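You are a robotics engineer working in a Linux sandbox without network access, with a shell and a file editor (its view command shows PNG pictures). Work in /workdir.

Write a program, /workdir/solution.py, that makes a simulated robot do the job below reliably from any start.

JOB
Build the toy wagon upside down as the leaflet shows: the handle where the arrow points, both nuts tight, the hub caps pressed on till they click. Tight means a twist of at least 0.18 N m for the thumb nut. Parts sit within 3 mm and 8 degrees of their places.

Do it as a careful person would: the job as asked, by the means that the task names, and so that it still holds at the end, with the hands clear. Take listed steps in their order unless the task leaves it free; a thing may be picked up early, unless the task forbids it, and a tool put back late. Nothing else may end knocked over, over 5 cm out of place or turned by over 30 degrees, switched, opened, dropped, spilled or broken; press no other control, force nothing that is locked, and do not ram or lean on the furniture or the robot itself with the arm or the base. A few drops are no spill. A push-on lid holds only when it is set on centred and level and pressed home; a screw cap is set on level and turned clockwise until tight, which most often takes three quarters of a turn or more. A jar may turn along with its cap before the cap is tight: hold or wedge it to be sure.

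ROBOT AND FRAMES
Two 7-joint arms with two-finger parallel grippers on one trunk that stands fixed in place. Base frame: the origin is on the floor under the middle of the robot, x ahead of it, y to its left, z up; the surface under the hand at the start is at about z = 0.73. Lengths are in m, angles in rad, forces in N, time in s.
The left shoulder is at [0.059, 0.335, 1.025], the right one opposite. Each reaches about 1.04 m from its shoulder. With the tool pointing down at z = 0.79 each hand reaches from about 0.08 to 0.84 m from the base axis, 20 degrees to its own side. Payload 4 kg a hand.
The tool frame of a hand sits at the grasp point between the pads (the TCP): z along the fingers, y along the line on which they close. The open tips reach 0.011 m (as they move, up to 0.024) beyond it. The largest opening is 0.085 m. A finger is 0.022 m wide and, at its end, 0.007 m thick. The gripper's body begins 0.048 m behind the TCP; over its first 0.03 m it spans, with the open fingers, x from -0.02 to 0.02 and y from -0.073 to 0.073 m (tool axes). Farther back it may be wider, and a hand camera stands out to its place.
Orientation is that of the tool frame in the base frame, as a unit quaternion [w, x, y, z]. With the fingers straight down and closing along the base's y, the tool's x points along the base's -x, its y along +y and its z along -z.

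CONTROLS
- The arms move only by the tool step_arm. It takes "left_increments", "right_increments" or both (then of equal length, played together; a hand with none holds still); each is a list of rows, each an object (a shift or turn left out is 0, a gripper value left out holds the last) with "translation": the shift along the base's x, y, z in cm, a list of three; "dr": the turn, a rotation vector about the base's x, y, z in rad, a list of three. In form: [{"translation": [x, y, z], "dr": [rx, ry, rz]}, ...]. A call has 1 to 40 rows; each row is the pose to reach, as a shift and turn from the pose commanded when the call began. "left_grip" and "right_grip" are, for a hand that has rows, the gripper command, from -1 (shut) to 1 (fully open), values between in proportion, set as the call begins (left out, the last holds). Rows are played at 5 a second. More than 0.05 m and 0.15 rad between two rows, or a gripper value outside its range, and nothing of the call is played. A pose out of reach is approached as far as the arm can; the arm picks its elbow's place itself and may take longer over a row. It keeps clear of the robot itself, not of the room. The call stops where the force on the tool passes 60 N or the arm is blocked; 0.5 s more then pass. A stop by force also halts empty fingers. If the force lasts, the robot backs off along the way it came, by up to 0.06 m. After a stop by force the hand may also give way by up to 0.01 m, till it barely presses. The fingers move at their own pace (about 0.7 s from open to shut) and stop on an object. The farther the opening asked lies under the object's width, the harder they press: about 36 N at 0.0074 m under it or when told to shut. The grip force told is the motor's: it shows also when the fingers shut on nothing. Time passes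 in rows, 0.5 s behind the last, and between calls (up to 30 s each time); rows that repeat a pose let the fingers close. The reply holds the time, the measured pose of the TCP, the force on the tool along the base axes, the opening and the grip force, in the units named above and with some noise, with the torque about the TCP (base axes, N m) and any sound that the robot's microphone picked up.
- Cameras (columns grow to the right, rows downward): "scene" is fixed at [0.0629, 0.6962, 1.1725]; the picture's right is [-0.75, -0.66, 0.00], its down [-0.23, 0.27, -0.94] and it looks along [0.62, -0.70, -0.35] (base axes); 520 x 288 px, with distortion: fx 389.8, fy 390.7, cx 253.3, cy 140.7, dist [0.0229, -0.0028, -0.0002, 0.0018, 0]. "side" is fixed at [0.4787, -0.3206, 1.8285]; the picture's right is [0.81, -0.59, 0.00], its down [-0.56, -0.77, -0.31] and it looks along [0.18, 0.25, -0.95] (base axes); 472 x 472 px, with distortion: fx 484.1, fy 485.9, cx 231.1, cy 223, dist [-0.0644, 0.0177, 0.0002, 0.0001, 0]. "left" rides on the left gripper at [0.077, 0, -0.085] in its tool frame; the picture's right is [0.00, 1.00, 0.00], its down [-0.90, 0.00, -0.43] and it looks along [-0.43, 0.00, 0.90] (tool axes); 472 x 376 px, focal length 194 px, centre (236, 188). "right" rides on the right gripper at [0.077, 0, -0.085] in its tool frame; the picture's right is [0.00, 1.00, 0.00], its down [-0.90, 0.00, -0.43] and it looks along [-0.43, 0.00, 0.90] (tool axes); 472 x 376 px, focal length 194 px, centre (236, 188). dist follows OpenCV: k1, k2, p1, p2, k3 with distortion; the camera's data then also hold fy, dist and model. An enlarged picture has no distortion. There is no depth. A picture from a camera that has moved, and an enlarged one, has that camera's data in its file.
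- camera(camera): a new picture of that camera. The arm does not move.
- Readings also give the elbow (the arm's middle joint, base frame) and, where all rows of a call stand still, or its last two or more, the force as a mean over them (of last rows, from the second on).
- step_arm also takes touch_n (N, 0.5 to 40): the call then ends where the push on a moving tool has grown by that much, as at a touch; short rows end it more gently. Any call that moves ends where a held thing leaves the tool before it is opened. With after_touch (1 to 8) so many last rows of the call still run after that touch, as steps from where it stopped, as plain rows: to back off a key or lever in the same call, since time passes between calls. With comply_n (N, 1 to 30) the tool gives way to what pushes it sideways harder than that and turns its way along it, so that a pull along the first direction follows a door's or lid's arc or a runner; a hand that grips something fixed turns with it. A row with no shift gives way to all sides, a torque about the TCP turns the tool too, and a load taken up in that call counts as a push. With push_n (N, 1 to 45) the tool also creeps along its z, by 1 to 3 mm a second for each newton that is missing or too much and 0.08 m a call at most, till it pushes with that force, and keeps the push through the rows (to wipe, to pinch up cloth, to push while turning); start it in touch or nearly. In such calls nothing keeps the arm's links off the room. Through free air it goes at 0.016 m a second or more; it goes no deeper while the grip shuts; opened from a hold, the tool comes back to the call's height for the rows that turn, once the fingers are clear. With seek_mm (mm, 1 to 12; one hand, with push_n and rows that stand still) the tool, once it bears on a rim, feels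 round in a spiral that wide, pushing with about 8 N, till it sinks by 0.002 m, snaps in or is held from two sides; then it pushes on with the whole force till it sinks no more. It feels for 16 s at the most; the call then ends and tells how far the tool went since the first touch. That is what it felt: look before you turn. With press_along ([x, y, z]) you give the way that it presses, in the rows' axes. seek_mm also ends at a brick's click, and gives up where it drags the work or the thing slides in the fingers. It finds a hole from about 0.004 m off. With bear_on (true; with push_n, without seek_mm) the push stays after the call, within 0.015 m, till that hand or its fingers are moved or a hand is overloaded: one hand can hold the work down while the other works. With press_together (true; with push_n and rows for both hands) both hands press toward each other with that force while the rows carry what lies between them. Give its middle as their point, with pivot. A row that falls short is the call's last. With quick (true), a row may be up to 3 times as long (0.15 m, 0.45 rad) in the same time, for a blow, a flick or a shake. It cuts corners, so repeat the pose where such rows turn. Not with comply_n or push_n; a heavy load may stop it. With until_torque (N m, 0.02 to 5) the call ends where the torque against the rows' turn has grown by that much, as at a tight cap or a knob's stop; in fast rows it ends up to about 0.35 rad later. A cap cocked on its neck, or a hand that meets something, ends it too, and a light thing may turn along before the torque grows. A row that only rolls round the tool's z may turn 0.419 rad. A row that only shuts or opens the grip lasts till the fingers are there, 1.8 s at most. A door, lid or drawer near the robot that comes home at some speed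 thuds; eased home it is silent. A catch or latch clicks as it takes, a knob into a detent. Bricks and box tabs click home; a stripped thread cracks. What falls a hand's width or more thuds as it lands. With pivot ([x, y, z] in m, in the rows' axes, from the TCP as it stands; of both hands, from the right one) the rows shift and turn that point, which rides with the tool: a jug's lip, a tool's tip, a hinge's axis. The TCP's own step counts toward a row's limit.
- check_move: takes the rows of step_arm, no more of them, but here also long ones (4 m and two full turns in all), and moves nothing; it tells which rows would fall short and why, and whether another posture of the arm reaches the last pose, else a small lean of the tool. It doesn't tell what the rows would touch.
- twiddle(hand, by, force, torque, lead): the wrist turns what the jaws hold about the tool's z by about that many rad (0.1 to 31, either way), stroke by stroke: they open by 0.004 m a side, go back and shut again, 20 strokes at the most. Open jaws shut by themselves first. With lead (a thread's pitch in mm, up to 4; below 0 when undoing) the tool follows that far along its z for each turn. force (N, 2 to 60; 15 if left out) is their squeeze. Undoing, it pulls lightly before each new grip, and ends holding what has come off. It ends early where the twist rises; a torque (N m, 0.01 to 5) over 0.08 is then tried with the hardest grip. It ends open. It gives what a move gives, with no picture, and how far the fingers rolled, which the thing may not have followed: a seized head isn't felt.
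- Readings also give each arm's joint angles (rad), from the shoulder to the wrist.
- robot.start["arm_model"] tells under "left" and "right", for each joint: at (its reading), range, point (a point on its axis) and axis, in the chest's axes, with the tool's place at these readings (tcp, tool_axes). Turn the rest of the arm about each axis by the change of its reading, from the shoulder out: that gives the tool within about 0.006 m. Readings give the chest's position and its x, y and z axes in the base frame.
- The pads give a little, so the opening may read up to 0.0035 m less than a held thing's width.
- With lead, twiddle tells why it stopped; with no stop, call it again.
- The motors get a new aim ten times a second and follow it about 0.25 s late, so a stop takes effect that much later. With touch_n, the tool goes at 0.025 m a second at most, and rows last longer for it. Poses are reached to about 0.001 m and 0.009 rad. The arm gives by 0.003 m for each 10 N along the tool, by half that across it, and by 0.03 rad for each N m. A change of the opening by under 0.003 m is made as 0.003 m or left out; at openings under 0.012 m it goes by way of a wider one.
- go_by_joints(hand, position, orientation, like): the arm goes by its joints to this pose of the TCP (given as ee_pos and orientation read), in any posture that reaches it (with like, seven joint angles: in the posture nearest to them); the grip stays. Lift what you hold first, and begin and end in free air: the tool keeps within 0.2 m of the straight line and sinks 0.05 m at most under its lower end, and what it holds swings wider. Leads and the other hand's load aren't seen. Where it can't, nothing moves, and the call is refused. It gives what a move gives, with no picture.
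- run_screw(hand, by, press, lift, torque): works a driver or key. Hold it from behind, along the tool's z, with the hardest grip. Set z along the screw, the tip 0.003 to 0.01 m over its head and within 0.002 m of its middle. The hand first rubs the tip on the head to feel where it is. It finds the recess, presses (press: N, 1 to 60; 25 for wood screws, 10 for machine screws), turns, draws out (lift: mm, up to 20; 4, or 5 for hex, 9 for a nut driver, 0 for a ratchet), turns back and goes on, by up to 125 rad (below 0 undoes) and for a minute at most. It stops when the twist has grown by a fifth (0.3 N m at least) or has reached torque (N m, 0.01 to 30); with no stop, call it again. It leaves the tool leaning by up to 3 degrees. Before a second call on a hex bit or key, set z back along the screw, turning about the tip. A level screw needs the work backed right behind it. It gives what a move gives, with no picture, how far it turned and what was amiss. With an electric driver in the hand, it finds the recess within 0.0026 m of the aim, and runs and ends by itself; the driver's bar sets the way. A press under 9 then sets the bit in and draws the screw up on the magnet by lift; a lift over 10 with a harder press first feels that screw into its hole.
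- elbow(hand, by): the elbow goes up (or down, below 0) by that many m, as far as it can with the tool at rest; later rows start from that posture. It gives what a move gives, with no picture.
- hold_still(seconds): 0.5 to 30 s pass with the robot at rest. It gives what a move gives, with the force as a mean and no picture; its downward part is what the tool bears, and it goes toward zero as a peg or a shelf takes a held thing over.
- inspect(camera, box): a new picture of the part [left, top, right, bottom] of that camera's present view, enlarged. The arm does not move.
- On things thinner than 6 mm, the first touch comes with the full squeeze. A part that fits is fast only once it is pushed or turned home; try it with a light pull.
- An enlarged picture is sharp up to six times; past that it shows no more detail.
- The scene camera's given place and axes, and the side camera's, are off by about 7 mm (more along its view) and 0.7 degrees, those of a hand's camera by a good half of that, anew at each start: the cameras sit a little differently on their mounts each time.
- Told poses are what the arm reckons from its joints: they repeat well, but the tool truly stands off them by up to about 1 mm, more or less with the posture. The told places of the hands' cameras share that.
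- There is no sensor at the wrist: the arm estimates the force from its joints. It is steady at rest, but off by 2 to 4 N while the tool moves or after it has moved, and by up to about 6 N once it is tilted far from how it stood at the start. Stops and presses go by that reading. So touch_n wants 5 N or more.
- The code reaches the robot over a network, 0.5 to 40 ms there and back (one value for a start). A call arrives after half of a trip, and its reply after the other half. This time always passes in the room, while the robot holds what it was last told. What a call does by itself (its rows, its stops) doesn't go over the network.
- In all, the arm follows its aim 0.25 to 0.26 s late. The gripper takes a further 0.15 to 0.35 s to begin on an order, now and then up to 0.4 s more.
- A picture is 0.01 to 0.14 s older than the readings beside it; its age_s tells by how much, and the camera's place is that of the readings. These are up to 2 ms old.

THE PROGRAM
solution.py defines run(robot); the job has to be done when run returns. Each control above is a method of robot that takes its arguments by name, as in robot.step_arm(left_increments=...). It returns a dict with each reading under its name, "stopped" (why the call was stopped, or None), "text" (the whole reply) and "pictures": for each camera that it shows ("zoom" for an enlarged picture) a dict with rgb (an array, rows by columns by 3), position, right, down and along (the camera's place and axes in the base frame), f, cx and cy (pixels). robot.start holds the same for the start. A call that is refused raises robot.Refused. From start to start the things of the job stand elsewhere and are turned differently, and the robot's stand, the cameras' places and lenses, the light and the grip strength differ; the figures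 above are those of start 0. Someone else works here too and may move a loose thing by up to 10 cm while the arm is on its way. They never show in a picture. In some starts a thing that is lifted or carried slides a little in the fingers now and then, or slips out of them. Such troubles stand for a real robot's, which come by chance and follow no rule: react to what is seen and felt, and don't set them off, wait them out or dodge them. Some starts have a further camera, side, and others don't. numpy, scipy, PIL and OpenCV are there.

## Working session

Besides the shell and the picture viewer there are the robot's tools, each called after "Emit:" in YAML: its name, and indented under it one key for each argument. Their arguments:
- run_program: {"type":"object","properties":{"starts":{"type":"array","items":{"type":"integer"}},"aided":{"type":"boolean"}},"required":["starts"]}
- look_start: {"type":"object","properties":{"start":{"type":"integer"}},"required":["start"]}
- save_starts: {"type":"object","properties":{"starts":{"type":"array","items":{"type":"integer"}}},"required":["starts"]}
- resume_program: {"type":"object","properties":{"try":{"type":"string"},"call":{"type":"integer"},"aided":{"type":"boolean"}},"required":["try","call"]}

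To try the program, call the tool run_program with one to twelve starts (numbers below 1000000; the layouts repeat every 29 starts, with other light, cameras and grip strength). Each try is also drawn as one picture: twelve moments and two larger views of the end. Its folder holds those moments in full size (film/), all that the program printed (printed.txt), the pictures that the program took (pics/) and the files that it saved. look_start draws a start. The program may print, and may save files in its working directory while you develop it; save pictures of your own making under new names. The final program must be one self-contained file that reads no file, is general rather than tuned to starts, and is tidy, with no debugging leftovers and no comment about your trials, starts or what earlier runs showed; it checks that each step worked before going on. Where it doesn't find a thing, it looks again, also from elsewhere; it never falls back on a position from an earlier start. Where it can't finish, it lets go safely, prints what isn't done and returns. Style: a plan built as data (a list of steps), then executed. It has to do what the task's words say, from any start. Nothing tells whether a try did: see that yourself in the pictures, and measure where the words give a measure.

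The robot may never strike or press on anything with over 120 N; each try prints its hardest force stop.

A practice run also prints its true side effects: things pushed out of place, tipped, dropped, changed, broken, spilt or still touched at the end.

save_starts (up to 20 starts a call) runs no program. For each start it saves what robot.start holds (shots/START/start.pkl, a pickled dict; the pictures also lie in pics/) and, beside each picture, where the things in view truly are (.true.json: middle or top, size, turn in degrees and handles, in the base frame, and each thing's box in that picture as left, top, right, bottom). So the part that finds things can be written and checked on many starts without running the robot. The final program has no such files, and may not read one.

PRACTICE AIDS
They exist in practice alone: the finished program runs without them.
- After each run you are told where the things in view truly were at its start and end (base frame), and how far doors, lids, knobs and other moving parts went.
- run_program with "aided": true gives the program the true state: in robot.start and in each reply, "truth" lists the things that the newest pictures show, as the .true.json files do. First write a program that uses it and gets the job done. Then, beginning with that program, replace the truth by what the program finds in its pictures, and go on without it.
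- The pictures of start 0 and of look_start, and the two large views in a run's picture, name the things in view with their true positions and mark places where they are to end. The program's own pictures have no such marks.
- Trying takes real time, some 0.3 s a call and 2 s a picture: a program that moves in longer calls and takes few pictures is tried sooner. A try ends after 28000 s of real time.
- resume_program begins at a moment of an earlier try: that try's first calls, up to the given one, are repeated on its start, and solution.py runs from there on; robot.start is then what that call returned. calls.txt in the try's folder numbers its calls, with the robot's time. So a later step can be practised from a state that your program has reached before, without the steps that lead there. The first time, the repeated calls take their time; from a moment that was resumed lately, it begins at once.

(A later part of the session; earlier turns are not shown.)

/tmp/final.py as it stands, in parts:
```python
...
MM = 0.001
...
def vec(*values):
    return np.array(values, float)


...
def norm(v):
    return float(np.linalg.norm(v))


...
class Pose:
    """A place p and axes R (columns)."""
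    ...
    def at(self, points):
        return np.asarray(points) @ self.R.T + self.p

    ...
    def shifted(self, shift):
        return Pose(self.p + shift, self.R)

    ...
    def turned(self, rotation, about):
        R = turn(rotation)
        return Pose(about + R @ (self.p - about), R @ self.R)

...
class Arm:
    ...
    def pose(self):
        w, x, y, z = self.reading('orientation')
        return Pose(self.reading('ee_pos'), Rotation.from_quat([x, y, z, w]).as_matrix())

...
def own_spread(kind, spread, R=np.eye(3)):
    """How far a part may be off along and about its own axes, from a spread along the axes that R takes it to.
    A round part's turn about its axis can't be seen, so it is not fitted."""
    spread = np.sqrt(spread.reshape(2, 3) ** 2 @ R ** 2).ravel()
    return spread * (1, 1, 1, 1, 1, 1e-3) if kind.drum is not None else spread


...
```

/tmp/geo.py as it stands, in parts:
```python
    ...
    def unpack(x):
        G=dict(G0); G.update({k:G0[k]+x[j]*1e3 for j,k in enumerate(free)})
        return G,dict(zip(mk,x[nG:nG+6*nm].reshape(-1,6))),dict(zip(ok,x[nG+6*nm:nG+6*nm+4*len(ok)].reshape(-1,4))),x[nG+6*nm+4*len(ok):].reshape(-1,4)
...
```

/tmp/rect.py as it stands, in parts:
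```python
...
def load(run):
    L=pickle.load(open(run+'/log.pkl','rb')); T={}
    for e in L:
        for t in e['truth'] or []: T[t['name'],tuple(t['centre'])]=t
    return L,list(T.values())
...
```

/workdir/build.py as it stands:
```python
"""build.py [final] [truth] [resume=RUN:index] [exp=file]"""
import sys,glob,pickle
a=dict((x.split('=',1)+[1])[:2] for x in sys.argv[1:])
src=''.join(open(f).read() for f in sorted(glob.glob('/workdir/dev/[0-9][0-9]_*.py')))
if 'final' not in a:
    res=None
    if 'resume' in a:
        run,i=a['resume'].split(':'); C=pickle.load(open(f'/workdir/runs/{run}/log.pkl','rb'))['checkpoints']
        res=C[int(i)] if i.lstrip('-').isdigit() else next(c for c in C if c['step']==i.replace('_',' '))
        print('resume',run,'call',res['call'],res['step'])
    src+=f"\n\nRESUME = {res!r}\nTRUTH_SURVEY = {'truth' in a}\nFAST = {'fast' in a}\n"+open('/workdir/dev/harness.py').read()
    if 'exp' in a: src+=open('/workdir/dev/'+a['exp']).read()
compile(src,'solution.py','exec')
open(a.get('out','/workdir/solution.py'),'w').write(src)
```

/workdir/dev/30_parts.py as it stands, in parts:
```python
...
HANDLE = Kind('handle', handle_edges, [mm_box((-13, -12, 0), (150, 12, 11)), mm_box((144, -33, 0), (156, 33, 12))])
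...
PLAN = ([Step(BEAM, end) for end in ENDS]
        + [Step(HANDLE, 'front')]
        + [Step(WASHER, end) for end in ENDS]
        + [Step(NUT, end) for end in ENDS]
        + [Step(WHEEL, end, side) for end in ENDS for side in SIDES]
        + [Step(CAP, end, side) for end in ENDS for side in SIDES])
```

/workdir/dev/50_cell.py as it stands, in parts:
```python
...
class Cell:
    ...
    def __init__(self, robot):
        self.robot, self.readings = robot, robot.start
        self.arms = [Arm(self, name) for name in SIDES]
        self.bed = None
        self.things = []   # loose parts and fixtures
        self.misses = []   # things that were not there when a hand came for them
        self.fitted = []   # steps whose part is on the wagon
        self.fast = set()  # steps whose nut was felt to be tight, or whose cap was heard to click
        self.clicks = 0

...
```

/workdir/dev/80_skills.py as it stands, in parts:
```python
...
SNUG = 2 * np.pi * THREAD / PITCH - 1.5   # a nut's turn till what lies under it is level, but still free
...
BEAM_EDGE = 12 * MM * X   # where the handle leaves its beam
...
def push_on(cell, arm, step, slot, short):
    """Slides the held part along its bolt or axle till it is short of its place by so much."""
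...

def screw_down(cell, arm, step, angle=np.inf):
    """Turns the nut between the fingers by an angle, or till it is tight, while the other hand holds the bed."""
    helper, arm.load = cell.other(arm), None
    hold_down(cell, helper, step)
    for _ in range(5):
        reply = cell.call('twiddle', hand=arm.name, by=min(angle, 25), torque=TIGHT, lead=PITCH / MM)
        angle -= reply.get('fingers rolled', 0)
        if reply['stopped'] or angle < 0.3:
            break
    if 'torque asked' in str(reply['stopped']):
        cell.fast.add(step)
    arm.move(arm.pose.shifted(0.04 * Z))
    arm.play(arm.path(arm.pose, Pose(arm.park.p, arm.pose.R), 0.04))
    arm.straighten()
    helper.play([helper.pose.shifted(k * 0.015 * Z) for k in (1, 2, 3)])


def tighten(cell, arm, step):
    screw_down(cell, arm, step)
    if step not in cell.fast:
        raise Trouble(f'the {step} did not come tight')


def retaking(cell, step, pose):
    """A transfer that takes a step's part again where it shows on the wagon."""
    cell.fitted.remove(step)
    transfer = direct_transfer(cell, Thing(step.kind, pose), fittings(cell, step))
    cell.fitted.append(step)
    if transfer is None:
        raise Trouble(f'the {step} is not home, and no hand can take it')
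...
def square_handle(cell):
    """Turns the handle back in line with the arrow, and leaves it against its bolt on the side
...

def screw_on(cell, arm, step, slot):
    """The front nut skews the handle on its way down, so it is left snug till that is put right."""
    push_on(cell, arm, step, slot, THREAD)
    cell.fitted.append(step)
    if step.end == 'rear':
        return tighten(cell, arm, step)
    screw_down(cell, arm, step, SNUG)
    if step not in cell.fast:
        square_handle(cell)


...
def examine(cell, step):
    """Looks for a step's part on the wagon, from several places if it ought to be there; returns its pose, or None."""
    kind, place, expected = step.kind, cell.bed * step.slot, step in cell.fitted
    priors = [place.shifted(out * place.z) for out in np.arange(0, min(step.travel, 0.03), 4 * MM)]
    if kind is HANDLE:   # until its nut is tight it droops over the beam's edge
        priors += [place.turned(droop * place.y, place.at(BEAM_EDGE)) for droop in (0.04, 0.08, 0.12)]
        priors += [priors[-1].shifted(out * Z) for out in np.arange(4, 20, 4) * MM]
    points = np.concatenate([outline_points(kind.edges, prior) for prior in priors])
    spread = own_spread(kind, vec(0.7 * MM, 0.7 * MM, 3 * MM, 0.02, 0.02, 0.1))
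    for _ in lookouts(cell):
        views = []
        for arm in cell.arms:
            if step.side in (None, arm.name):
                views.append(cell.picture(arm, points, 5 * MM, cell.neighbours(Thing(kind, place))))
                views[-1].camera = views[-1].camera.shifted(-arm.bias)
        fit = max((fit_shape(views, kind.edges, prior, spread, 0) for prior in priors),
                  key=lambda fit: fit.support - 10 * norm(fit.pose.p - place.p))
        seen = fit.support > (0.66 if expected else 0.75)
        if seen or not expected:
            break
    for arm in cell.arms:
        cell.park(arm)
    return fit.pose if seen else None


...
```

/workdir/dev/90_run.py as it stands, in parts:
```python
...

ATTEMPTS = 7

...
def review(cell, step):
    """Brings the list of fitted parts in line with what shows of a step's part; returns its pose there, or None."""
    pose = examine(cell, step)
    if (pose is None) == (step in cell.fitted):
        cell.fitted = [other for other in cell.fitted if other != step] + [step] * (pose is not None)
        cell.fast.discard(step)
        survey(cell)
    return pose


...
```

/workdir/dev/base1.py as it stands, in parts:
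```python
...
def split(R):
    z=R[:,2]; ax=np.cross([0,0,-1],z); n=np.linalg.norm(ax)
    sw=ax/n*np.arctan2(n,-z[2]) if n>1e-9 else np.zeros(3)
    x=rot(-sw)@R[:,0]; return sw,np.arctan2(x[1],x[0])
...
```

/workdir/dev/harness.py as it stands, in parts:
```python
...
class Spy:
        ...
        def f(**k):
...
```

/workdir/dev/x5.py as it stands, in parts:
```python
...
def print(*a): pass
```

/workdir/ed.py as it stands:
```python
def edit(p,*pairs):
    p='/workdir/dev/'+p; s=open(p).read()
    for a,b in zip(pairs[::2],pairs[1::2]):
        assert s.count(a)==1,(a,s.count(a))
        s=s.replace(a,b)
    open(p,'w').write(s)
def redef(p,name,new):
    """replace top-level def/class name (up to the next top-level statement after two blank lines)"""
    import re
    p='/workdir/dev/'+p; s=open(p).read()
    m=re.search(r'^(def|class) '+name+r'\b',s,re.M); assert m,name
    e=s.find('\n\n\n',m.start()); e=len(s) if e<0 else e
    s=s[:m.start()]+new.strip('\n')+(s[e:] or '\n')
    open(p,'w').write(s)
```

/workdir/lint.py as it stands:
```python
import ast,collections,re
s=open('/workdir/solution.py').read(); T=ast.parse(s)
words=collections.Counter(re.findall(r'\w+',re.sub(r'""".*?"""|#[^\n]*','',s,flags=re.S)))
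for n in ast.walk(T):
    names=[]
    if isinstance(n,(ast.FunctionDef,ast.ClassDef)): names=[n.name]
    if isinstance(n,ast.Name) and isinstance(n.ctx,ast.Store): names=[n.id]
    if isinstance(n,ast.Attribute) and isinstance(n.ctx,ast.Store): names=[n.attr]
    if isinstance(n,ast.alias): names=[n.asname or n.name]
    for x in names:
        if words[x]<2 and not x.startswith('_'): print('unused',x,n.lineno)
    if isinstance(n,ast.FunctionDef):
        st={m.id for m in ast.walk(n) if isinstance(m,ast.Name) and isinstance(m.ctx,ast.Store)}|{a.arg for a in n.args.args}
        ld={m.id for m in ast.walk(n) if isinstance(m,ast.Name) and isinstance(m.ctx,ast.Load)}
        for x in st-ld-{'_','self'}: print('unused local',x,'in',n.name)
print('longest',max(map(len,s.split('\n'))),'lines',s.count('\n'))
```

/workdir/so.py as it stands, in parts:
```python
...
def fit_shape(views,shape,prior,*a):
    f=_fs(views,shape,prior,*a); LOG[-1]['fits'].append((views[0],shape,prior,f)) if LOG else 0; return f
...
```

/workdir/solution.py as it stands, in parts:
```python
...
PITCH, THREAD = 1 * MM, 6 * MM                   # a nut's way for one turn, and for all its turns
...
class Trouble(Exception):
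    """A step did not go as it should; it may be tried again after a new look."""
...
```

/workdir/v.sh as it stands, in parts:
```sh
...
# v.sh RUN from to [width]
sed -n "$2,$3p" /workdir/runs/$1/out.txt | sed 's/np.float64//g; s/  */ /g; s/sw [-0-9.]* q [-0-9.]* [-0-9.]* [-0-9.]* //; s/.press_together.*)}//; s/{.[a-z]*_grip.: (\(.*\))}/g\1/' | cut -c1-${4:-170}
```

Emit:
run_program:
  starts: [172,173,174,175,176,178,180,183]
  aided: true

```text
start 172: the program ran to its end; ended at 603 s after 284 calls; force stops 0; side effects: none; picture: runs/037_start172/film.png
truly, at the start (base frame, m): wagon bed middle [0.683, -0.018, 0.778], turned -106.0 degrees; axle beam middle [0.544, 0.239, 0.747], turned -76.0 degrees; wagon wheel middle [0.729, 0.27, 0.764], turned -166.0 degrees; wagon wheel middle [0.745, 0.206, 0.764], turned -166.0 degrees; thick washer middle [0.825, -0.207, 0.74], turned -98.0 degrees; axle beam middle [0.542, -0.213, 0.747], turned -69.0 degrees; wagon wheel middle [0.734, -0.202, 0.764], turned -7.0 degrees; wagon wheel middle [0.726, -0.268, 0.764], turned -7.0 degrees; thick washer middle [0.818, -0.256, 0.74], turned -98.0 degrees; wagon handle middle [0.837, 0.239, 0.736], turned -4.0 degrees; hub cap middle [0.533, 0.095, 0.739], turned -88.0 degrees; hub cap middle [0.608, 0.172, 0.739], turned -64.0 degrees; thumb nut middle [0.779, -0.377, 0.737], turned -106.0 degrees; hub cap middle [0.653, -0.178, 0.739], turned -106.0 degrees; hub cap middle [0.655, -0.273, 0.739], turned -75.0 degrees; thumb nut middle [0.581, -0.374, 0.737], turned -105.0 degrees
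truly, at the end (base frame, m): wagon bed middle [0.601, -0.02, 0.778], turned -95.0 degrees; axle beam middle [0.544, 0.239, 0.747], turned -76.0 degrees; wagon wheel middle [0.729, 0.27, 0.764], turned -166.0 degrees; wagon wheel middle [0.745, 0.206, 0.764], turned -166.0 degrees; thick washer middle [0.67, -0.025, 0.814], turned -123.0 degrees; axle beam middle [0.671, -0.026, 0.787], turned -95.0 degrees; wagon wheel middle [0.734, -0.202, 0.764], turned -7.0 degrees; wagon wheel middle [0.726, -0.268, 0.764], turned -7.0 degrees; thick washer middle [0.818, -0.256, 0.74], turned -98.0 degrees; wagon handle middle [0.742, -0.032, 0.806], turned -95.0 degrees; hub cap middle [0.621, 0.23, 0.739], turned -68.0 degrees; hub cap middle [0.608, 0.172, 0.739], turned -64.0 degrees; thumb nut middle [0.779, -0.377, 0.737], turned -106.0 degrees; hub cap middle [0.653, -0.178, 0.739], turned -106.0 degrees; hub cap middle [0.655, -0.273, 0.739], turned -75.0 degrees; thumb nut middle [0.671, -0.026, 0.823], turned -80.0 degrees
final [True, True] [0.5, -0.3, -0.4]

start 173: the program ran to its end; ended at 628 s after 304 calls; force stops 0; side effects: none; picture: runs/037_start173/film.png
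truly, at the start (base frame, m): wagon bed middle [0.711, -0.019, 0.778], turned -83.0 degrees; axle beam middle [0.54, 0.279, 0.747], turned -81.0 degrees; wagon wheel middle [0.712, 0.26, 0.764], turned -164.0 degrees; wagon wheel middle [0.73, 0.197, 0.764], turned -164.0 degrees; thick washer middle [0.83, -0.232, 0.74], turned -100.0 degrees; axle beam middle [0.579, -0.207, 0.747], turned -76.0 degrees; wagon wheel middle [0.702, -0.164, 0.764], turned 7.0 degrees; wagon wheel middle [0.711, -0.23, 0.764], turned 7.0 degrees; thick washer middle [0.821, -0.281, 0.74], turned -100.0 degrees; wagon handle middle [0.825, 0.268, 0.736], turned -3.0 degrees; hub cap middle [0.594, 0.161, 0.739], turned -67.0 degrees; hub cap middle [0.643, 0.192, 0.739], turned -89.0 degrees; thumb nut middle [0.722, -0.312, 0.737], turned -79.0 degrees; hub cap middle [0.637, -0.211, 0.739], turned -91.0 degrees; hub cap middle [0.517, -0.258, 0.739], turned -97.0 degrees; thumb nut middle [0.624, -0.388, 0.737], turned -122.0 degrees
truly, at the end (base frame, m): wagon bed middle [0.597, -0.01, 0.778], turned -85.0 degrees; axle beam middle [0.54, 0.279, 0.747], turned -81.0 degrees; wagon wheel middle [0.712, 0.26, 0.764], turned -164.0 degrees; wagon wheel middle [0.73, 0.197, 0.764], turned -164.0 degrees; thick washer middle [0.667, -0.003, 0.814], turned -53.0 degrees; axle beam middle [0.667, -0.004, 0.787], turned -85.0 degrees; wagon wheel middle [0.702, -0.164, 0.764], turned 7.0 degrees; wagon wheel middle [0.711, -0.23, 0.764], turned 7.0 degrees; thick washer middle [0.821, -0.281, 0.74], turned -100.0 degrees; wagon handle middle [0.738, 0.003, 0.806], turned -85.0 degrees; hub cap middle [0.594, 0.161, 0.739], turned -67.0 degrees; hub cap middle [0.643, 0.192,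 0.739], turned -89.0 degrees; thumb nut middle [0.667, -0.004, 0.823], turned -57.0 degrees; hub cap middle [0.637, -0.211, 0.739], turned -91.0 degrees; hub cap middle [0.517, -0.258, 0.739], turned -97.0 degrees; thumb nut middle [0.624, -0.388, 0.737], turned -122.0 degrees
final [True, True] [0.2, -0.3, -0.3]

start 174: the program ran to its end; ended at 571 s after 263 calls; force stops 0; side effects: none; picture: runs/037_start174/film.png
truly, at the start (base frame, m): wagon bed middle [0.712, 0.03, 0.778], turned -98.0 degrees; axle beam middle [0.579, 0.273, 0.747], turned -93.0 degrees; wagon wheel middle [0.725, 0.305, 0.764], turned -176.0 degrees; wagon wheel middle [0.73, 0.239, 0.764], turned -176.0 degrees; thick washer middle [0.867, -0.223, 0.74], turned -106.0 degrees; axle beam middle [0.548, -0.301, 0.747], turned -125.0 degrees; wagon wheel middle [0.745, -0.219, 0.764], turned 2.0 degrees; wagon wheel middle [0.747, -0.285, 0.764], turned 2.0 degrees; thick washer middle [0.853, -0.271, 0.74], turned -106.0 degrees; wagon handle middle [0.896, 0.155, 0.736], turned 7.0 degrees; hub cap middle [0.626, 0.137, 0.739], turned -115.0 degrees; hub cap middle [0.769, 0.148, 0.739], turned -78.0 degrees; thumb nut middle [0.567, -0.391, 0.737], turned -92.0 degrees; hub cap middle [0.568, -0.16, 0.739], turned -115.0 degrees; hub cap middle [0.635, -0.304, 0.739], turned -84.0 degrees; thumb nut middle [0.688, -0.372, 0.737], turned -127.0 degrees
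truly, at the end (base frame, m): wagon bed middle [0.6, -0.013, 0.778], turned -88.0 degrees; axle beam middle [0.67, -0.011, 0.787], turned -88.0 degrees; wagon wheel middle [0.725, 0.305, 0.764], turned -176.0 degrees; wagon wheel middle [0.73, 0.239, 0.764], turned -176.0 degrees; thick washer middle [0.67, -0.01, 0.814], turned -63.0 degrees; axle beam middle [0.548, -0.301, 0.747], turned -125.0 degrees; wagon wheel middle [0.745, -0.219, 0.764], turned 2.0 degrees; wagon wheel middle [0.747, -0.285, 0.764], turned 2.0 degrees; thick washer middle [0.853, -0.271, 0.74], turned -106.0 degrees; wagon handle middle [0.741, -0.008, 0.806], turned -88.0 degrees; hub cap middle [0.626, 0.137, 0.739], turned -115.0 degrees; hub cap middle [0.769, 0.148, 0.739], turned -78.0 degrees; thumb nut middle [0.567, -0.391, 0.737], turned -92.0 degrees; hub cap middle [0.568, -0.16, 0.739], turned -115.0 degrees; hub cap middle [0.635, -0.304, 0.739], turned -84.0 degrees; thumb nut middle [0.67, -0.01, 0.823], turned -110.0 degrees
final [True, True] [-0.0, -3.2, -0.3, -0.4]

start 175: the program ran to its end; ended at 677 s after 325 calls; force stops 0; side effects: none; picture: runs/037_start175/film.png
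truly, at the start (base frame, m): wagon bed middle [0.685, 0.045, 0.778], turned -86.0 degrees; axle beam middle [0.548, 0.21, 0.747], turned -91.0 degrees; wagon wheel middle [0.713, 0.33, 0.764], turned 173.0 degrees; wagon wheel middle [0.704, 0.265, 0.764], turned 173.0 degrees; thick washer middle [0.808, -0.214, 0.74], turned -82.0 degrees; axle beam middle [0.597, -0.187, 0.747], turned -85.0 degrees; wagon wheel middle [0.741, -0.141, 0.764], turned -3.0 degrees; wagon wheel middle [0.738, -0.207, 0.764], turned -3.0 degrees; thick washer middle [0.815, -0.264, 0.74], turned -82.0 degrees; wagon handle middle [0.817, 0.253, 0.736], turned 7.0 degrees; hub cap middle [0.628, 0.15, 0.739], turned -115.0 degrees; hub cap middle [0.718, 0.191, 0.739], turned -110.0 degrees; thumb nut middle [0.612, -0.369, 0.737], turned -84.0 degrees; hub cap middle [0.553, -0.07, 0.739], turned -56.0 degrees; hub cap middle [0.647, -0.23, 0.739], turned -56.0 degrees; thumb nut middle [0.704, -0.306, 0.737], turned -55.0 degrees
truly, at the end (base frame, m): wagon bed middle [0.599, -0.01, 0.778], turned -85.0 degrees; axle beam middle [0.669, -0.003, 0.787], turned -84.0 degrees; wagon wheel middle [0.713, 0.33, 0.764], turned 173.0 degrees; wagon wheel middle [0.704, 0.265, 0.764], turned 173.0 degrees; thick washer middle [0.808, -0.214, 0.74], turned -82.0 degrees; axle beam middle [0.711, -0.411, 0.747], turned -120.0 degrees; wagon wheel middle [0.741, -0.141, 0.764], turned -3.0 degrees; wagon wheel middle [0.738, -0.207, 0.764], turned -3.0 degrees; thick washer middle [0.669, -0.003, 0.814], turned -53.0 degrees; wagon handle middle [0.74, 0.004, 0.806], turned -85.0 degrees; hub cap middle [0.628, 0.15, 0.739], turned -115.0 degrees; hub cap middle [0.718, 0.191,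 0.739], turned -110.0 degrees; thumb nut middle [0.612, -0.369, 0.737], turned -84.0 degrees; hub cap middle [0.622, -0.17, 0.739], turned -67.0 degrees; hub cap middle [0.647, -0.23, 0.739], turned -56.0 degrees; thumb nut middle [0.669, -0.003, 0.823], turned -34.0 degrees
final [True, True] [-0.1, -0.3, -0.4]

start 176: the program ran to its end; ended at 641 s after 303 calls; force stops 0; side effects: none; picture: runs/037_start176/film.png
truly, at the start (base frame, m): wagon bed middle [0.677, 0.001, 0.778], turned -83.0 degrees; axle beam middle [0.586, 0.297, 0.747], turned -97.0 degrees; wagon wheel middle [0.713, 0.29, 0.764], turned -178.0 degrees; wagon wheel middle [0.716, 0.224, 0.764], turned -178.0 degrees; thick washer middle [0.836, -0.135, 0.74], turned -88.0 degrees; axle beam middle [0.551, -0.224, 0.747], turned -90.0 degrees; wagon wheel middle [0.741, -0.207, 0.764], turned 4.0 degrees; wagon wheel middle [0.746, -0.273, 0.764], turned 4.0 degrees; thick washer middle [0.838, -0.185, 0.74], turned -88.0 degrees; wagon handle middle [0.8, 0.207, 0.736], turned 3.0 degrees; hub cap middle [0.556, 0.149, 0.739], turned -127.0 degrees; hub cap middle [0.53, 0.282, 0.739], turned -115.0 degrees; thumb nut middle [0.632, -0.328, 0.737], turned -97.0 degrees; hub cap middle [0.731, -0.127, 0.739], turned -91.0 degrees; hub cap middle [0.663, -0.192, 0.739], turned -53.0 degrees; thumb nut middle [0.819, -0.315, 0.737], turned -57.0 degrees
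truly, at the end (base frame, m): wagon bed middle [0.598, -0.01, 0.778], turned -86.0 degrees; axle beam middle [0.586, 0.297, 0.747], turned -97.0 degrees; wagon wheel middle [0.713, 0.29, 0.764], turned -178.0 degrees; wagon wheel middle [0.716, 0.224, 0.764], turned -178.0 degrees; thick washer middle [0.667, -0.004, 0.814], turned -52.0 degrees; axle beam middle [0.668, -0.004, 0.787], turned -86.0 degrees; wagon wheel middle [0.741, -0.207, 0.764], turned 4.0 degrees; wagon wheel middle [0.746, -0.273, 0.764], turned 4.0 degrees; thick washer middle [0.838, -0.185, 0.74], turned -88.0 degrees; wagon handle middle [0.739, 0.001, 0.806], turned -86.0 degrees; hub cap middle [0.556, 0.149, 0.739], turned -127.0 degrees; hub cap middle [0.53, 0.282, 0.739], turned -115.0 degrees; thumb nut middle [0.668, -0.005, 0.823], turned -83.0 degrees; hub cap middle [0.65, -0.26, 0.739], turned -123.0 degrees; hub cap middle [0.663, -0.192, 0.739], turned -53.0 degrees; thumb nut middle [0.819, -0.315, 0.737], turned -57.0 degrees
Trouble with the front beam: the cap is not where it was seen.
final [True, True] [0.3, -0.1, -0.2]

start 178: the program ran to its end; ended at 652 s after 316 calls; force stops 0; side effects: none; picture: runs/037_start178/film.png
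truly, at the start (base frame, m): wagon bed middle [0.68, -0.023, 0.778], turned -127.0 degrees; axle beam middle [0.526, 0.283, 0.747], turned -89.0 degrees; wagon wheel middle [0.744, 0.224, 0.764], turned 166.0 degrees; wagon wheel middle [0.728, 0.16, 0.764], turned 166.0 degrees; thick washer middle [0.84, -0.247, 0.74], turned -85.0 degrees; axle beam middle [0.516, -0.26, 0.747], turned -84.0 degrees; wagon wheel middle [0.706, -0.209, 0.764], turned 8.0 degrees; wagon wheel middle [0.715, -0.275, 0.764], turned 8.0 degrees; thick washer middle [0.844, -0.297, 0.74], turned -85.0 degrees; wagon handle middle [0.829, 0.196, 0.736], turned 1.0 degrees; hub cap middle [0.652, 0.209, 0.739], turned -95.0 degrees; hub cap middle [0.638, 0.311, 0.739], turned -94.0 degrees; thumb nut middle [0.655, -0.397, 0.737], turned -104.0 degrees; hub cap middle [0.624, -0.178, 0.739], turned -56.0 degrees; hub cap middle [0.645, -0.292, 0.739], turned -109.0 degrees; thumb nut middle [0.781, -0.325, 0.737], turned -74.0 degrees
truly, at the end (base frame, m): wagon bed middle [0.599, -0.023, 0.778], turned -96.0 degrees; axle beam middle [0.526, 0.283, 0.747], turned -89.0 degrees; wagon wheel middle [0.744, 0.224, 0.764], turned 166.0 degrees; wagon wheel middle [0.728, 0.16, 0.764], turned 166.0 degrees; thick washer middle [0.668, -0.029, 0.814], turned -62.0 degrees; axle beam middle [0.668, -0.03, 0.787], turned -96.0 degrees; wagon wheel middle [0.706, -0.209, 0.764], turned 8.0 degrees; wagon wheel middle [0.715, -0.275, 0.764], turned 8.0 degrees; thick washer middle [0.844, -0.297, 0.74], turned -85.0 degrees; wagon handle middle [0.74, -0.036, 0.806], turned -95.0 degrees; hub cap middle [0.652, 0.209, 0.739], turned -95.0 degrees; hub cap middle [0.638, 0.311, 0.739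], turned -94.0 degrees; thumb nut middle [0.668, -0.029, 0.823], turned -78.0 degrees; hub cap middle [0.624, -0.178, 0.739], turned -56.0 degrees; hub cap middle [0.645, -0.292, 0.739], turned -109.0 degrees; thumb nut middle [0.781, -0.325, 0.737], turned -74.0 degrees
Trouble with the front handle: the handle slipped out of the fingers.
final [True, True] [1.9, 0.2, -1.2, 0.3, 0.2]

start 180: the program ran to its end; ended at 652 s after 315 calls; force stops 0; side effects: none; picture: runs/037_start180/film.png
truly, at the start (base frame, m): wagon bed middle [0.647, -0.034, 0.778], turned -87.0 degrees; axle beam middle [0.53, 0.186, 0.747], turned -76.0 degrees; wagon wheel middle [0.707, 0.235, 0.764], turned 176.0 degrees; wagon wheel middle [0.703, 0.169, 0.764], turned 176.0 degrees; thick washer middle [0.822, -0.168, 0.74], turned -97.0 degrees; axle beam middle [0.553, -0.265, 0.747], turned -103.0 degrees; wagon wheel middle [0.724, -0.218, 0.764], turned 18.0 degrees; wagon wheel middle [0.745, -0.281, 0.764], turned 18.0 degrees; thick washer middle [0.816, -0.218, 0.74], turned -97.0 degrees; wagon handle middle [0.8, 0.16, 0.736], turned 4.0 degrees; hub cap middle [0.604, 0.089, 0.739], turned -85.0 degrees; hub cap middle [0.756, 0.306, 0.739], turned -78.0 degrees; thumb nut middle [0.608, -0.367, 0.737], turned -104.0 degrees; hub cap middle [0.682, -0.15, 0.739], turned -104.0 degrees; hub cap middle [0.523, -0.149, 0.739], turned -60.0 degrees; thumb nut middle [0.674, -0.401, 0.737], turned -58.0 degrees
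truly, at the end (base frame, m): wagon bed middle [0.598, -0.015, 0.778], turned -89.0 degrees; axle beam middle [0.53, 0.186, 0.747], turned -76.0 degrees; wagon wheel middle [0.707, 0.235, 0.764], turned 176.0 degrees; wagon wheel middle [0.703, 0.169, 0.764], turned 176.0 degrees; thick washer middle [0.668, -0.012, 0.814], turned -63.0 degrees; axle beam middle [0.669, -0.012, 0.787], turned -89.0 degrees; wagon wheel middle [0.724, -0.218, 0.764], turned 18.0 degrees; wagon wheel middle [0.745, -0.281, 0.764], turned 18.0 degrees; thick washer middle [0.816, -0.218, 0.74], turned -97.0 degrees; wagon handle middle [0.739, -0.01, 0.806], turned -88.0 degrees; hub cap middle [0.621, 0.23, 0.739], turned -65.0 degrees; hub cap middle [0.756, 0.306, 0.739], turned -78.0 degrees; thumb nut middle [0.668, -0.013, 0.823], turned -87.0 degrees; hub cap middle [0.682, -0.15, 0.739], turned -104.0 degrees; hub cap middle [0.62, -0.259, 0.739], turned -80.0 degrees; thumb nut middle [0.674, -0.401, 0.737], turned -58.0 degrees
final [True, True] [-0.0, -4.1, 0.7, 0.5]

start 183: the program ran to its end; ended at 647 s after 309 calls; force stops 0; side effects: none; picture: runs/037_start183/film.png
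truly, at the start (base frame, m): wagon bed middle [0.643, 0.004, 0.778], turned -91.0 degrees; axle beam middle [0.595, 0.241, 0.747], turned -82.0 degrees; wagon wheel middle [0.713, 0.274, 0.764], turned -174.0 degrees; wagon wheel middle [0.72, 0.208, 0.764], turned -174.0 degrees; thick washer middle [0.827, -0.076, 0.74], turned -124.0 degrees; axle beam middle [0.535, -0.249, 0.747], turned -97.0 degrees; wagon wheel middle [0.733, -0.195, 0.764], turned 3.0 degrees; wagon wheel middle [0.736, -0.261, 0.764], turned 3.0 degrees; thick washer middle [0.799, -0.117, 0.74], turned -124.0 degrees; wagon handle middle [0.832, 0.272, 0.736], turned 20.0 degrees; hub cap middle [0.71, 0.105, 0.739], turned -121.0 degrees; hub cap middle [0.656, 0.138, 0.739], turned -108.0 degrees; thumb nut middle [0.594, -0.254, 0.737], turned -58.0 degrees; hub cap middle [0.597, -0.154, 0.739], turned -68.0 degrees; hub cap middle [0.609, -0.308, 0.739], turned -84.0 degrees; thumb nut middle [0.608, -0.396, 0.737], turned -115.0 degrees
truly, at the end (base frame, m): wagon bed middle [0.599, -0.014, 0.778], turned -89.0 degrees; axle beam middle [0.67, -0.013, 0.787], turned -90.0 degrees; wagon wheel middle [0.713, 0.274, 0.764], turned -174.0 degrees; wagon wheel middle [0.72, 0.208, 0.764], turned -174.0 degrees; thick washer middle [0.65, -0.199, 0.732], turned -105.0 degrees; axle beam middle [0.535, -0.249, 0.747], turned -97.0 degrees; wagon wheel middle [0.733, -0.195, 0.764], turned 3.0 degrees; wagon wheel middle [0.736, -0.261, 0.764], turned 3.0 degrees; thick washer middle [0.669, -0.013, 0.814], turned -111.0 degrees; wagon handle middle [0.74, -0.013, 0.806], turned -90.0 degrees; hub cap middle [0.711, 0.35, 0.739], turned -72.0 degrees; hub cap middle [0.656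, 0.138, 0.739], turned -108.0 degrees; thumb nut middle [0.669, -0.013, 0.823], turned -60.0 degrees; hub cap middle [0.597, -0.154, 0.739], turned -68.0 degrees; hub cap middle [0.609, -0.308, 0.739], turned -84.0 degrees; thumb nut middle [0.608, -0.396, 0.737], turned -115.0 degrees
final [True, True] [0.1, -3.8, -0.4, -0.5]
```

```bash
cd /workdir; for s in 172 173 174 175 176 178 180 183; do echo -n "$s: "; grep twiddle runs/037_start$s/out.txt | grep -oE "rose to the torque asked|'fingers rolled': [0-9.]+" | sed "s/'fingers rolled': //" | tr '\n' ' '; grep -c TROUBLE runs/037_start$s/out.txt; done; awk '/twiddle/{n++} n>=3' runs/037_start180/out.txt | sed -E 's/sw [-0-9. ]+q [-0-9. ]+w/w/; s/np.float64//g' | cut -c1-210
```

```text
172: 15.708 12.566 7.924 rose to the torque asked 1.71 0
173: 15.533 12.566 8.098 rose to the torque asked 1.78 0
174: 15.533 15.708 4.957 rose to the torque asked 1.449 0
175: 15.533 15.708 4.957 rose to the torque asked 1.222 0
176: 15.533 15.708 4.957 rose to the torque asked 1.71 1
178: 15.708 15.708 4.782 rose to the torque asked 1.658 1
180: 15.533 12.566 8.098 rose to the torque asked 1.588 0
183: 15.533 12.566 8.098 rose to the torque asked 1.833 0
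  #246 539s screw_down twiddle r [668.9 -14.7 847.6] F [ 0.8  1.4 -0.7] Tz -0.05 w 40.8/0 {'by': (8.1), 'torque': (0.3), 'lead': (1.0)}  {'fingers rolled': 8.098, 'strokes': 4} REAL 102
  #247 540s screw_down 3 r [668.3 -14.7 887.3] F [ 0.6  0.7 -0.8]  w 40.8/0    
  #248 543s screw_down 9 r [ 515.7 -299.4 1039.8] F [ 0.8  0.1 -0.2]  w 40.8/0    
  #249 547s straighten go_by_joints r [ 514.7 -300.3 1040.2] F [ 1.  -0.8 -0.6]  w 40.8/0    
  #250 548s screw_down 3 l [501.1  30.2 834.8] F [ 1.  -3.4  0.9]  w 0.0/26    
survey  [#250 cpu 82 real 945]
  #251 552s travel 16 l [ 514.8  300.4 1039.9] F [ 1.2 -1.9 -1.3]  w 0.0/27    
  ov22 x1 ids 4 bed [598.5 -16.2] 1.3 bias [-0.3  0.4  0.1] 
  #260 561s lookouts 6 l [ 615.3  169.7 1039.6] F [-0.1 -0.8  1.5]  w 0.0/27    
  #261 563s lookouts 6 r [ 615.  -169.4 1039. ] F [ 0.1 -0.4 -1. ]  w 40.8/0    
  #264 565s travel 6 l [ 514.8  300.  1040.2] F [-0.7 -1.5 -1. ]  w 0.0/27    
  #265 567s travel 6 r [ 515.  -300.3 1040.9] F [-0.1 -0.1 -0.2]  w 40.8/0    
  exam3 front handle on=True sup 0.72 n 212 off [0.3 0.5 2.4] [ 0.3  1.2 -4.1]
  #266 569s grasp 6 r [ 515.1 -300.  1040.8] F [ 0.   0.  -0.2]  w 36.0/0 {'right_grip': (-0.15)}   
  #267 572s travel 11 r [710.3 -16.3 873.5] F [ 0.7  0.3 -1.1]  w 36.0/0    
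  fit38 square_handle handle_edges sup 1.00 n 100 at [668.4 -13.6 802.7] d [-0.4  0.6  0.3] dr [-0.  -0.2 -0.3]
  #269 575s grasp 12 r [710.  -16.4 834.3] F [ 1.  -0.2 -0.9]  w 36.0/0    
  #270 576s grasp 3 r [709.  -15.6 829.4] F [ 0.3  0.8 -1.1]  w 36.0/0    
  #271 579s grasp 6 r [709.  -15.3 829.8] F [0.4 1.2 0. ]  w 24.0/32 {'right_grip': (-1.0)}   
  #272 580s square_handle 6 r [709.2 -11.9 829.7] F [-0.6 -0.1 -0.6]  w 24.0/32    
  #273 583s let_go 6 r [709.1 -11.4 829.7] F [ 0.2  0.7 -0.9]  w 38.0/0 {'right_grip': (-0.11)}   
  #274 584s let_go 4 r [708.6 -11.5 864.7] F [ 0.2  0.4 -0.4]  w 38.0/0    
survey  [#274 cpu 90 real 985]
  #275 587s travel 11 r [ 515.6 -300.3 1040.5] F [ 1.1 -1.2 -2.8]  w 38.0/0    
  ov24 x1 ids 2 bed [598.5 -16.3] 1.3 bias [-0.4  0.4  0. ] 
  exam4 front handle on=True sup 0.85 n 235 off [-0.1  0.7  1.2] [-0.2  0.5  0.7]
survey  [#281 cpu 95 real 997]
  ov26 x1 ids 2 bed [598.5 -16.3] 1.3 bias [-0.4  0.5  0. ] 
review  [#285 cpu 98 real 1004]
  exam5 front nut on=True sup 0.97 n 192 off [-0.1  0.1  1.7] [-0.2  0.   0. ]
mend  [#287 cpu 99 real 1007]
  #288 598s grasp 6 r [ 515.9 -299.9 1040.3] F [ 1.4 -1.1 -2.8]  w 40.8/0 {'right_grip': (-0.07)}   
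  #289 601s travel 10 r [667.8 -14.7 889.9] F [ 1.1 -0.5  1.8]  w 40.8/0    
  fit39 mend nut_edges sup 0.99 n 96 at [668.9 -14.1 816.8] d [0.5 0.5 0.1] dr [ 0.  0. -0.]
  #291 604s grasp 13 r [669.3 -14.3 848.8] F [ 0.7  0.  -0.5]  w 40.8/0    
  #292 605s grasp 2 r [668.8 -13.2 845.6] F [ 1.1 -0.9 -1. ]  w 40.8/0    
  #293 608s grasp 6 r [668.9 -13.4 845.8] F [ 1.8 -1.2 -0.3]  w 28.0/33 {'right_grip': (-1.0)}   
  #294 610s brace 6 l [ 515.1  299.2 1040.2] F [-0.3 -1.7 -0.9]  w 0.0/26 {'left_grip': (-1.0)}   
  #295 614s travel 16 l [501.6  28.9 813.6] F [ 0.9 -3.9  1.4]  w 0.0/27    
  #296 615s travel 2 l [501.2  28.6 805. ] F [ 0.  -3.9  1.1]  w 0.0/26    
  #297 617s hold_down 12 l [501.5  27.7 796. ] F [-1.1 -4.9  1.7]  w 0.0/26  row 8 (left hand): TOUCH  
  #298 618s hold_down 8 l [501.4  28.8 796.2] F [ 0.  -5.1  1.4]  w 0.0/27  row 5 (left hand): TOUCH  
  #299 620s hold_down 8 l [501.4  28.7 796.1] F [-2.6 -3.  13.1] Tz 0.16 w 0.0/23 {'push_n': 14, 'press_along': array([ 0,  0, -1]), 'bear_on': True}   
  #300 636s screw_down twiddle r [667.8 -13.  845.8] F [0.4 0.4 0.3] Tz 0.01 w 42.0/0 {'by': 25, 'torque': (0.3), 'lead': (1.0)} the twist at the wrist rose to the torque asked for {'fingers rolled': 1.588, 'st
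  #301 637s screw_down 3 r [667.2 -13.5 886.2] F [ 1.4 -0.2  0.5]  w 42.0/0    
  #302 640s screw_down 9 r [ 515.6 -300.  1040.2] F [-0.7 -0.8  0.1]  w 42.0/0    
  #303 642s straighten go_by_joints r [ 515.1 -299.8 1039.8] F [ 0.1 -0.9 -0.7]  w 42.0/0    
  #304 643s screw_down 3 l [501.5  28.1 834.7] F [-0.8 -3.3  1.1]  w 0.0/26    
survey  [#304 cpu 100 real 1093]
  #305 647s travel 16 l [ 514.9  300.8 1040.6] F [-0.4 -1.7  0. ]  w 0.0/27    
  ov28 x1 ids 2 bed [598.6 -16.1] 1.4 bias [-0.2  0.4  0.1] 
review  [#309 cpu 104 real 1101]
  exam6 front nut on=True sup 0.98 n 193 off [-0.1  0.   1.4] [-0.2 -0.2 -0. ]
  exam7 front handle on=True sup 0.85 n 235 off [-0.2  0.6  1.1] [-0.2  0.1  0.5]
  exam8 front nut on=True sup 0.97 n 193 off [-0.1  0.   1.4] [-0.2 -0.2 -0. ]
END 02:46:39 03:05:05 calls 315 cpu 105 real 1106
```

```bash
cd /workdir && ls runs/035_start172/film | head -30 | tr '\n' ' '; ls runs/035_start172/pics | tail -4; sed -n 1,25p so.py | cut -c1-220; cat > hx.py <<'E'
exec(open('so.py').read().split("#MAIN")[0])
def job(f):
    L=pickle.load(open(f,'rb')); out=[]
    for e in L.get('exams',[]):
        if e['step']!=2: continue
        step=PLAN[2]; place=Pose(*e['bed'])*step.slot; views=[unpack(v) for v in e['views']]
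        pri=[place.shifted(o*place.z) for o in np.arange(0,min(step.travel,.03),4*MM)]
        pri+=[place.turned(d*place.y,place.at(BEAM_EDGE)) for d in (.04,.08,.12)]; pri+=[pri[-1].shifted(o*Z) for o in np.arange(4,20,4)*MM]
        new=[place.turned(s*Z,place.p) for s in (-.08,-.04,.04)]
        sp=own_spread(HANDLE,vec(.7*MM,.7*MM,3*MM,.02,.02,.1)); key=lambda fit:fit.support-10*norm(fit.pose.p-place.p)
        F=[fit_shape(views,handle_edges,p,sp,0) for p in pri+new]; a,b=max(F[:-3],key=key),max(F,key=key)
        T=e['truth'] or []; bb=[t for t in T if t['name']=='wagon bed']; h=[t for t in T if t['name']=='wagon handle']
        tr='%.0f/%.0f z%.3f'%(h[0]['yaw']-bb[0]['yaw'],h[0]['tilt'],h[0]['centre'][2]) if bb and h else ''
        d=lambda x:'%.2f yaw %.1f dz %.1f'%(x.support,np.degrees(x.pose.yaw-place.yaw),1000*norm(x.pose.at(BEAM_EDGE)-place.at(BEAM_EDGE)))
        if abs(a.support-b.support)>.02 or e['on'] and b.support<.75: out.append('%s on=%s %s | %s -> %s'%(f[14:-8],e['on'],tr,d(a),d(b)))
    return out
import multiprocessing as mp; cv2.setNumThreads(1)
with mp.Pool(2) as P: print('\n'.join(sum(P.map(job,sorted(glob.glob('/workdir/runs/029*/log.pkl')+glob.glob('/workdir/runs/03[347]*/log.pkl')),1),[])))
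E
timeout 550 python hx.py
```

```text
00_0s.png 01_44s.png 02_83s.png 03_124s.png 04_178s.png 05_251s.png 06_312s.png 07_491s.png 08_810s.png 09_1024s.png 10_1203s.png 11_1358s.png 686_zoom.json
686_zoom.png
687_zoom.json
687_zoom.png
"""Offline survey on mosaics."""
exec(open('/workdir/fv.py').read().split("if __name__")[0])
H=open('/workdir/dev/harness.py').read(); exec(H[H.index('def truth_things'):H.index('def truth_survey')])
import copy,time,os
START=pickle.load(open('/workdir/shots/0/start.pkl','rb'))
class R:
    start=START
    def inspect(s,camera,box):
        e=s.entry[camera=='right']; l,t,r,b=box
        W,Hh=472,376; k=min(W/(r-l),Hh/(b-t)); w,h=int(round((r-l)*k)),int(round((b-t)*k))
        whole=unpack(e['view']); f0=194.0
        # the base camera: focal length from the tiles
        t0=unpack(e['tiles'][0][1]); k0=t0.size[1]/e.get('tile_h',96); f0=t0.f/k0; c0=(t0.centre+.5)/k0+e['tiles'][0][0]
        f=f0*k; c=(c0-(l,t))*k
        if (r-l)>300: v=whole; rgb=v.rgb; f=v.f; c=v.centre+.5
        else:
            gx,gy=np.meshgrid(np.arange(w,dtype='f4'),np.arange(h,dtype='f4')); rgb=None
            for v in [whole]+[unpack(x[1]) for x in e['tiles']]:
                mx=((gx+.5-c[0])/f*v.f+v.centre[0]).astype('f4'); my=((gy+.5-c[1])/f*v.f+v.centre[1]).astype('f4')
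                im=cv2.remap(v.rgb,mx,my,cv2.INTER_LINEAR,borderMode=cv2.BORDER_REPLICATE)
                if rgb is None: rgb=im
                else:
                    m=(mx>=-.5)&(my>=-.5)&(mx<=v.size[0]-.5)&(my<=v.size[1]-.5); rgb[m]=im[m]
        P=whole.told; s.n+=1
        return {'pictures':{'zoom':dict(rgb=rgb,f=f,cx=c[0],cy=c[1],position=P.p,right=P.x,down=P.y,along=P.z)}}
029_start117 on=True -4/0 z0.806 | 0.71 yaw -3.7 dz 2.2 -> 0.92 yaw -4.1 dz 1.9
029_start119 on=True -4/0 z0.806 | 0.76 yaw -4.1 dz 2.3 -> 0.96 yaw -4.3 dz 1.9
029_start121 on=True -4/0 z0.806 | 0.92 yaw -4.1 dz 1.1 -> 0.96 yaw -4.1 dz 1.1
029_start125 on=True -4/0 z0.806 | 0.66 yaw -3.8 dz 1.9 -> 0.97 yaw -4.2 dz 1.5
033_start156 on=False 84/0 z0.736 | 0.08 yaw 0.9 dz 1.6 -> 0.11 yaw -6.1 dz 5.0
037_start180 on=True -4/0 z0.806 | 0.72 yaw -4.1 dz 2.2 -> 0.95 yaw -4.3 dz 1.8
037_start183 on=True -4/0 z0.806 | 0.92 yaw -3.8 dz 1.9 -> 0.95 yaw -3.8 dz 1.8
```

```bash
cd /workdir && python - <<'E'
from ed import *
edit('80_skills.py',
'''    if kind is HANDLE:   # until its nut is tight it droops over the beam's edge
''','''    if kind is HANDLE:   # until its nut is tight it may swing, and it droops over the beam's edge
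        priors += [place.turned(swing * Z, place.p) for swing in (-0.08, -0.04, 0.04)]
''')
redef('80_skills.py','tighten','''
def tighten(cell, arm, step):
    """The front nut skews the handle on its way down, so the first time it is only left snug, till that is put right."""
    pause = step.end == 'front' and step not in cell.snug
    screw_down(cell, arm, step, SNUG if pause else np.inf)
    cell.snug.add(step)
    if step in cell.fast:
        return
    if not pause:
        raise Trouble(f'the {step} did not come tight')
    square_handle(cell)
''')
redef('80_skills.py','screw_on','''
def screw_on(cell, arm, step, slot):
    push_on(cell, arm, step, slot, THREAD)
    cell.fitted.append(step)
    tighten(cell, arm, step)
''')
edit('80_skills.py','def screw_down(cell, arm, step, angle=np.inf):','def screw_down(cell, arm, step, angle):')
edit('50_cell.py','''        self.fast = set() ''','''        self.snug = set()  # steps whose nut has been run down
        self.fast = set() ''')
edit('90_run.py','ATTEMPTS = 7','ATTEMPTS = 9','''        cell.fast.discard(step)
''','''        cell.snug.discard(step)
        cell.fast.discard(step)
''')
E
python build.py final && python lint.py; sed -n '/^STAND_OFF/,/^BY_THE/p; /^def screw_down/,/^def squeeze/p' solution.py
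```

```text
unused local eye in bed_edges
unused run 1964
longest 132 lines 1971
STAND_OFF = 8 * MM     # how far off the wagon a helping hand comes down
TIGHT = 0.3            # N m
SNUG = 2 * np.pi * THREAD / PITCH - 1.5   # a nut's turn till what lies under it is level, but still free
PLAY = 1 * MM          # of the handle on its bolt
DRAG = 3 * MM          # how far the arm gives when a part rubs on its axle
GIVE = 0.8 * MM        # how far a hand's aim lies beyond what it presses sideways, for each newton
WHEEL_SAG = 0.4 * MM   # how far a wheel hangs below the middle of its axle
BEAM_EDGE = 12 * MM * X   # where the handle leaves its beam
SPINNING_HAND = np.concatenate([drum_cloud(0.077, -0.083, 0.024), drum_cloud(0.107, -0.3, -0.083)])
ON_WAGON = vec(3 * MM, 3 * MM, 0.7 * MM, 0.005, 0.005, 0.03)   # how far off a fitted beam may be
BY_THE_WAGON = mm_box((-125, -115, 0), (95, 115, 100))
def screw_down(cell, arm, step, angle):
    """Turns the nut between the fingers by an angle, or till it is tight, while the other hand holds the bed."""
    helper, arm.load = cell.other(arm), None
    hold_down(cell, helper, step)
    for _ in range(5):
        reply = cell.call('twiddle', hand=arm.name, by=min(angle, 25), torque=TIGHT, lead=PITCH / MM)
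        angle -= reply.get('fingers rolled', 0)
        if reply['stopped'] or angle < 0.3:
            break
    if 'torque asked' in str(reply['stopped']):
        cell.fast.add(step)
    arm.move(arm.pose.shifted(0.04 * Z))
    arm.play(arm.path(arm.pose, Pose(arm.park.p, arm.pose.R), 0.04))
    arm.straighten()
    helper.play([helper.pose.shifted(k * 0.015 * Z) for k in (1, 2, 3)])


def tighten(cell, arm, step):
    """The front nut skews the handle on its way down, so the first time it is only left snug, till that is put right."""
    pause = step.end == 'front' and step not in cell.snug
    screw_down(cell, arm, step, SNUG if pause else np.inf)
    cell.snug.add(step)
    if step in cell.fast:
        return
    if not pause:
        raise Trouble(f'the {step} did not come tight')
    square_handle(cell)


def retaking(cell, step, pose):
    """A transfer that takes a step's part again where it shows on the wagon."""
    cell.fitted.remove(step)
    transfer = direct_transfer(cell, Thing(step.kind, pose), fittings(cell, step))
    cell.fitted.append(step)
    if transfer is None:
        raise Trouble(f'the {step} is not home, and no hand can take it')
    return transfer


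def square_handle(cell):
    """Turns the handle back in line with the arrow, and leaves it against its bolt on the side
    to which the nut drags it, so that the nut's last turn can't skew it."""
    step = Step(HANDLE, 'front')
    for _ in range(3):
        survey(cell)
        pose = examine(cell, step)
        if pose is None or abs(wrap(pose.yaw - cell.bed.yaw)) < 0.017:
            return
        transfer = retaking(cell, step, pose)
        arm, held = transfer.arm, grasp(cell, transfer)
        arm.creep(arm.pose.turned(wrap(cell.bed.yaw - held.yaw) * Z, held.p).shifted(PLAY * cell.bed.y), step=1 * MM)
        let_go(arm)


def squeeze(cell, step):
```

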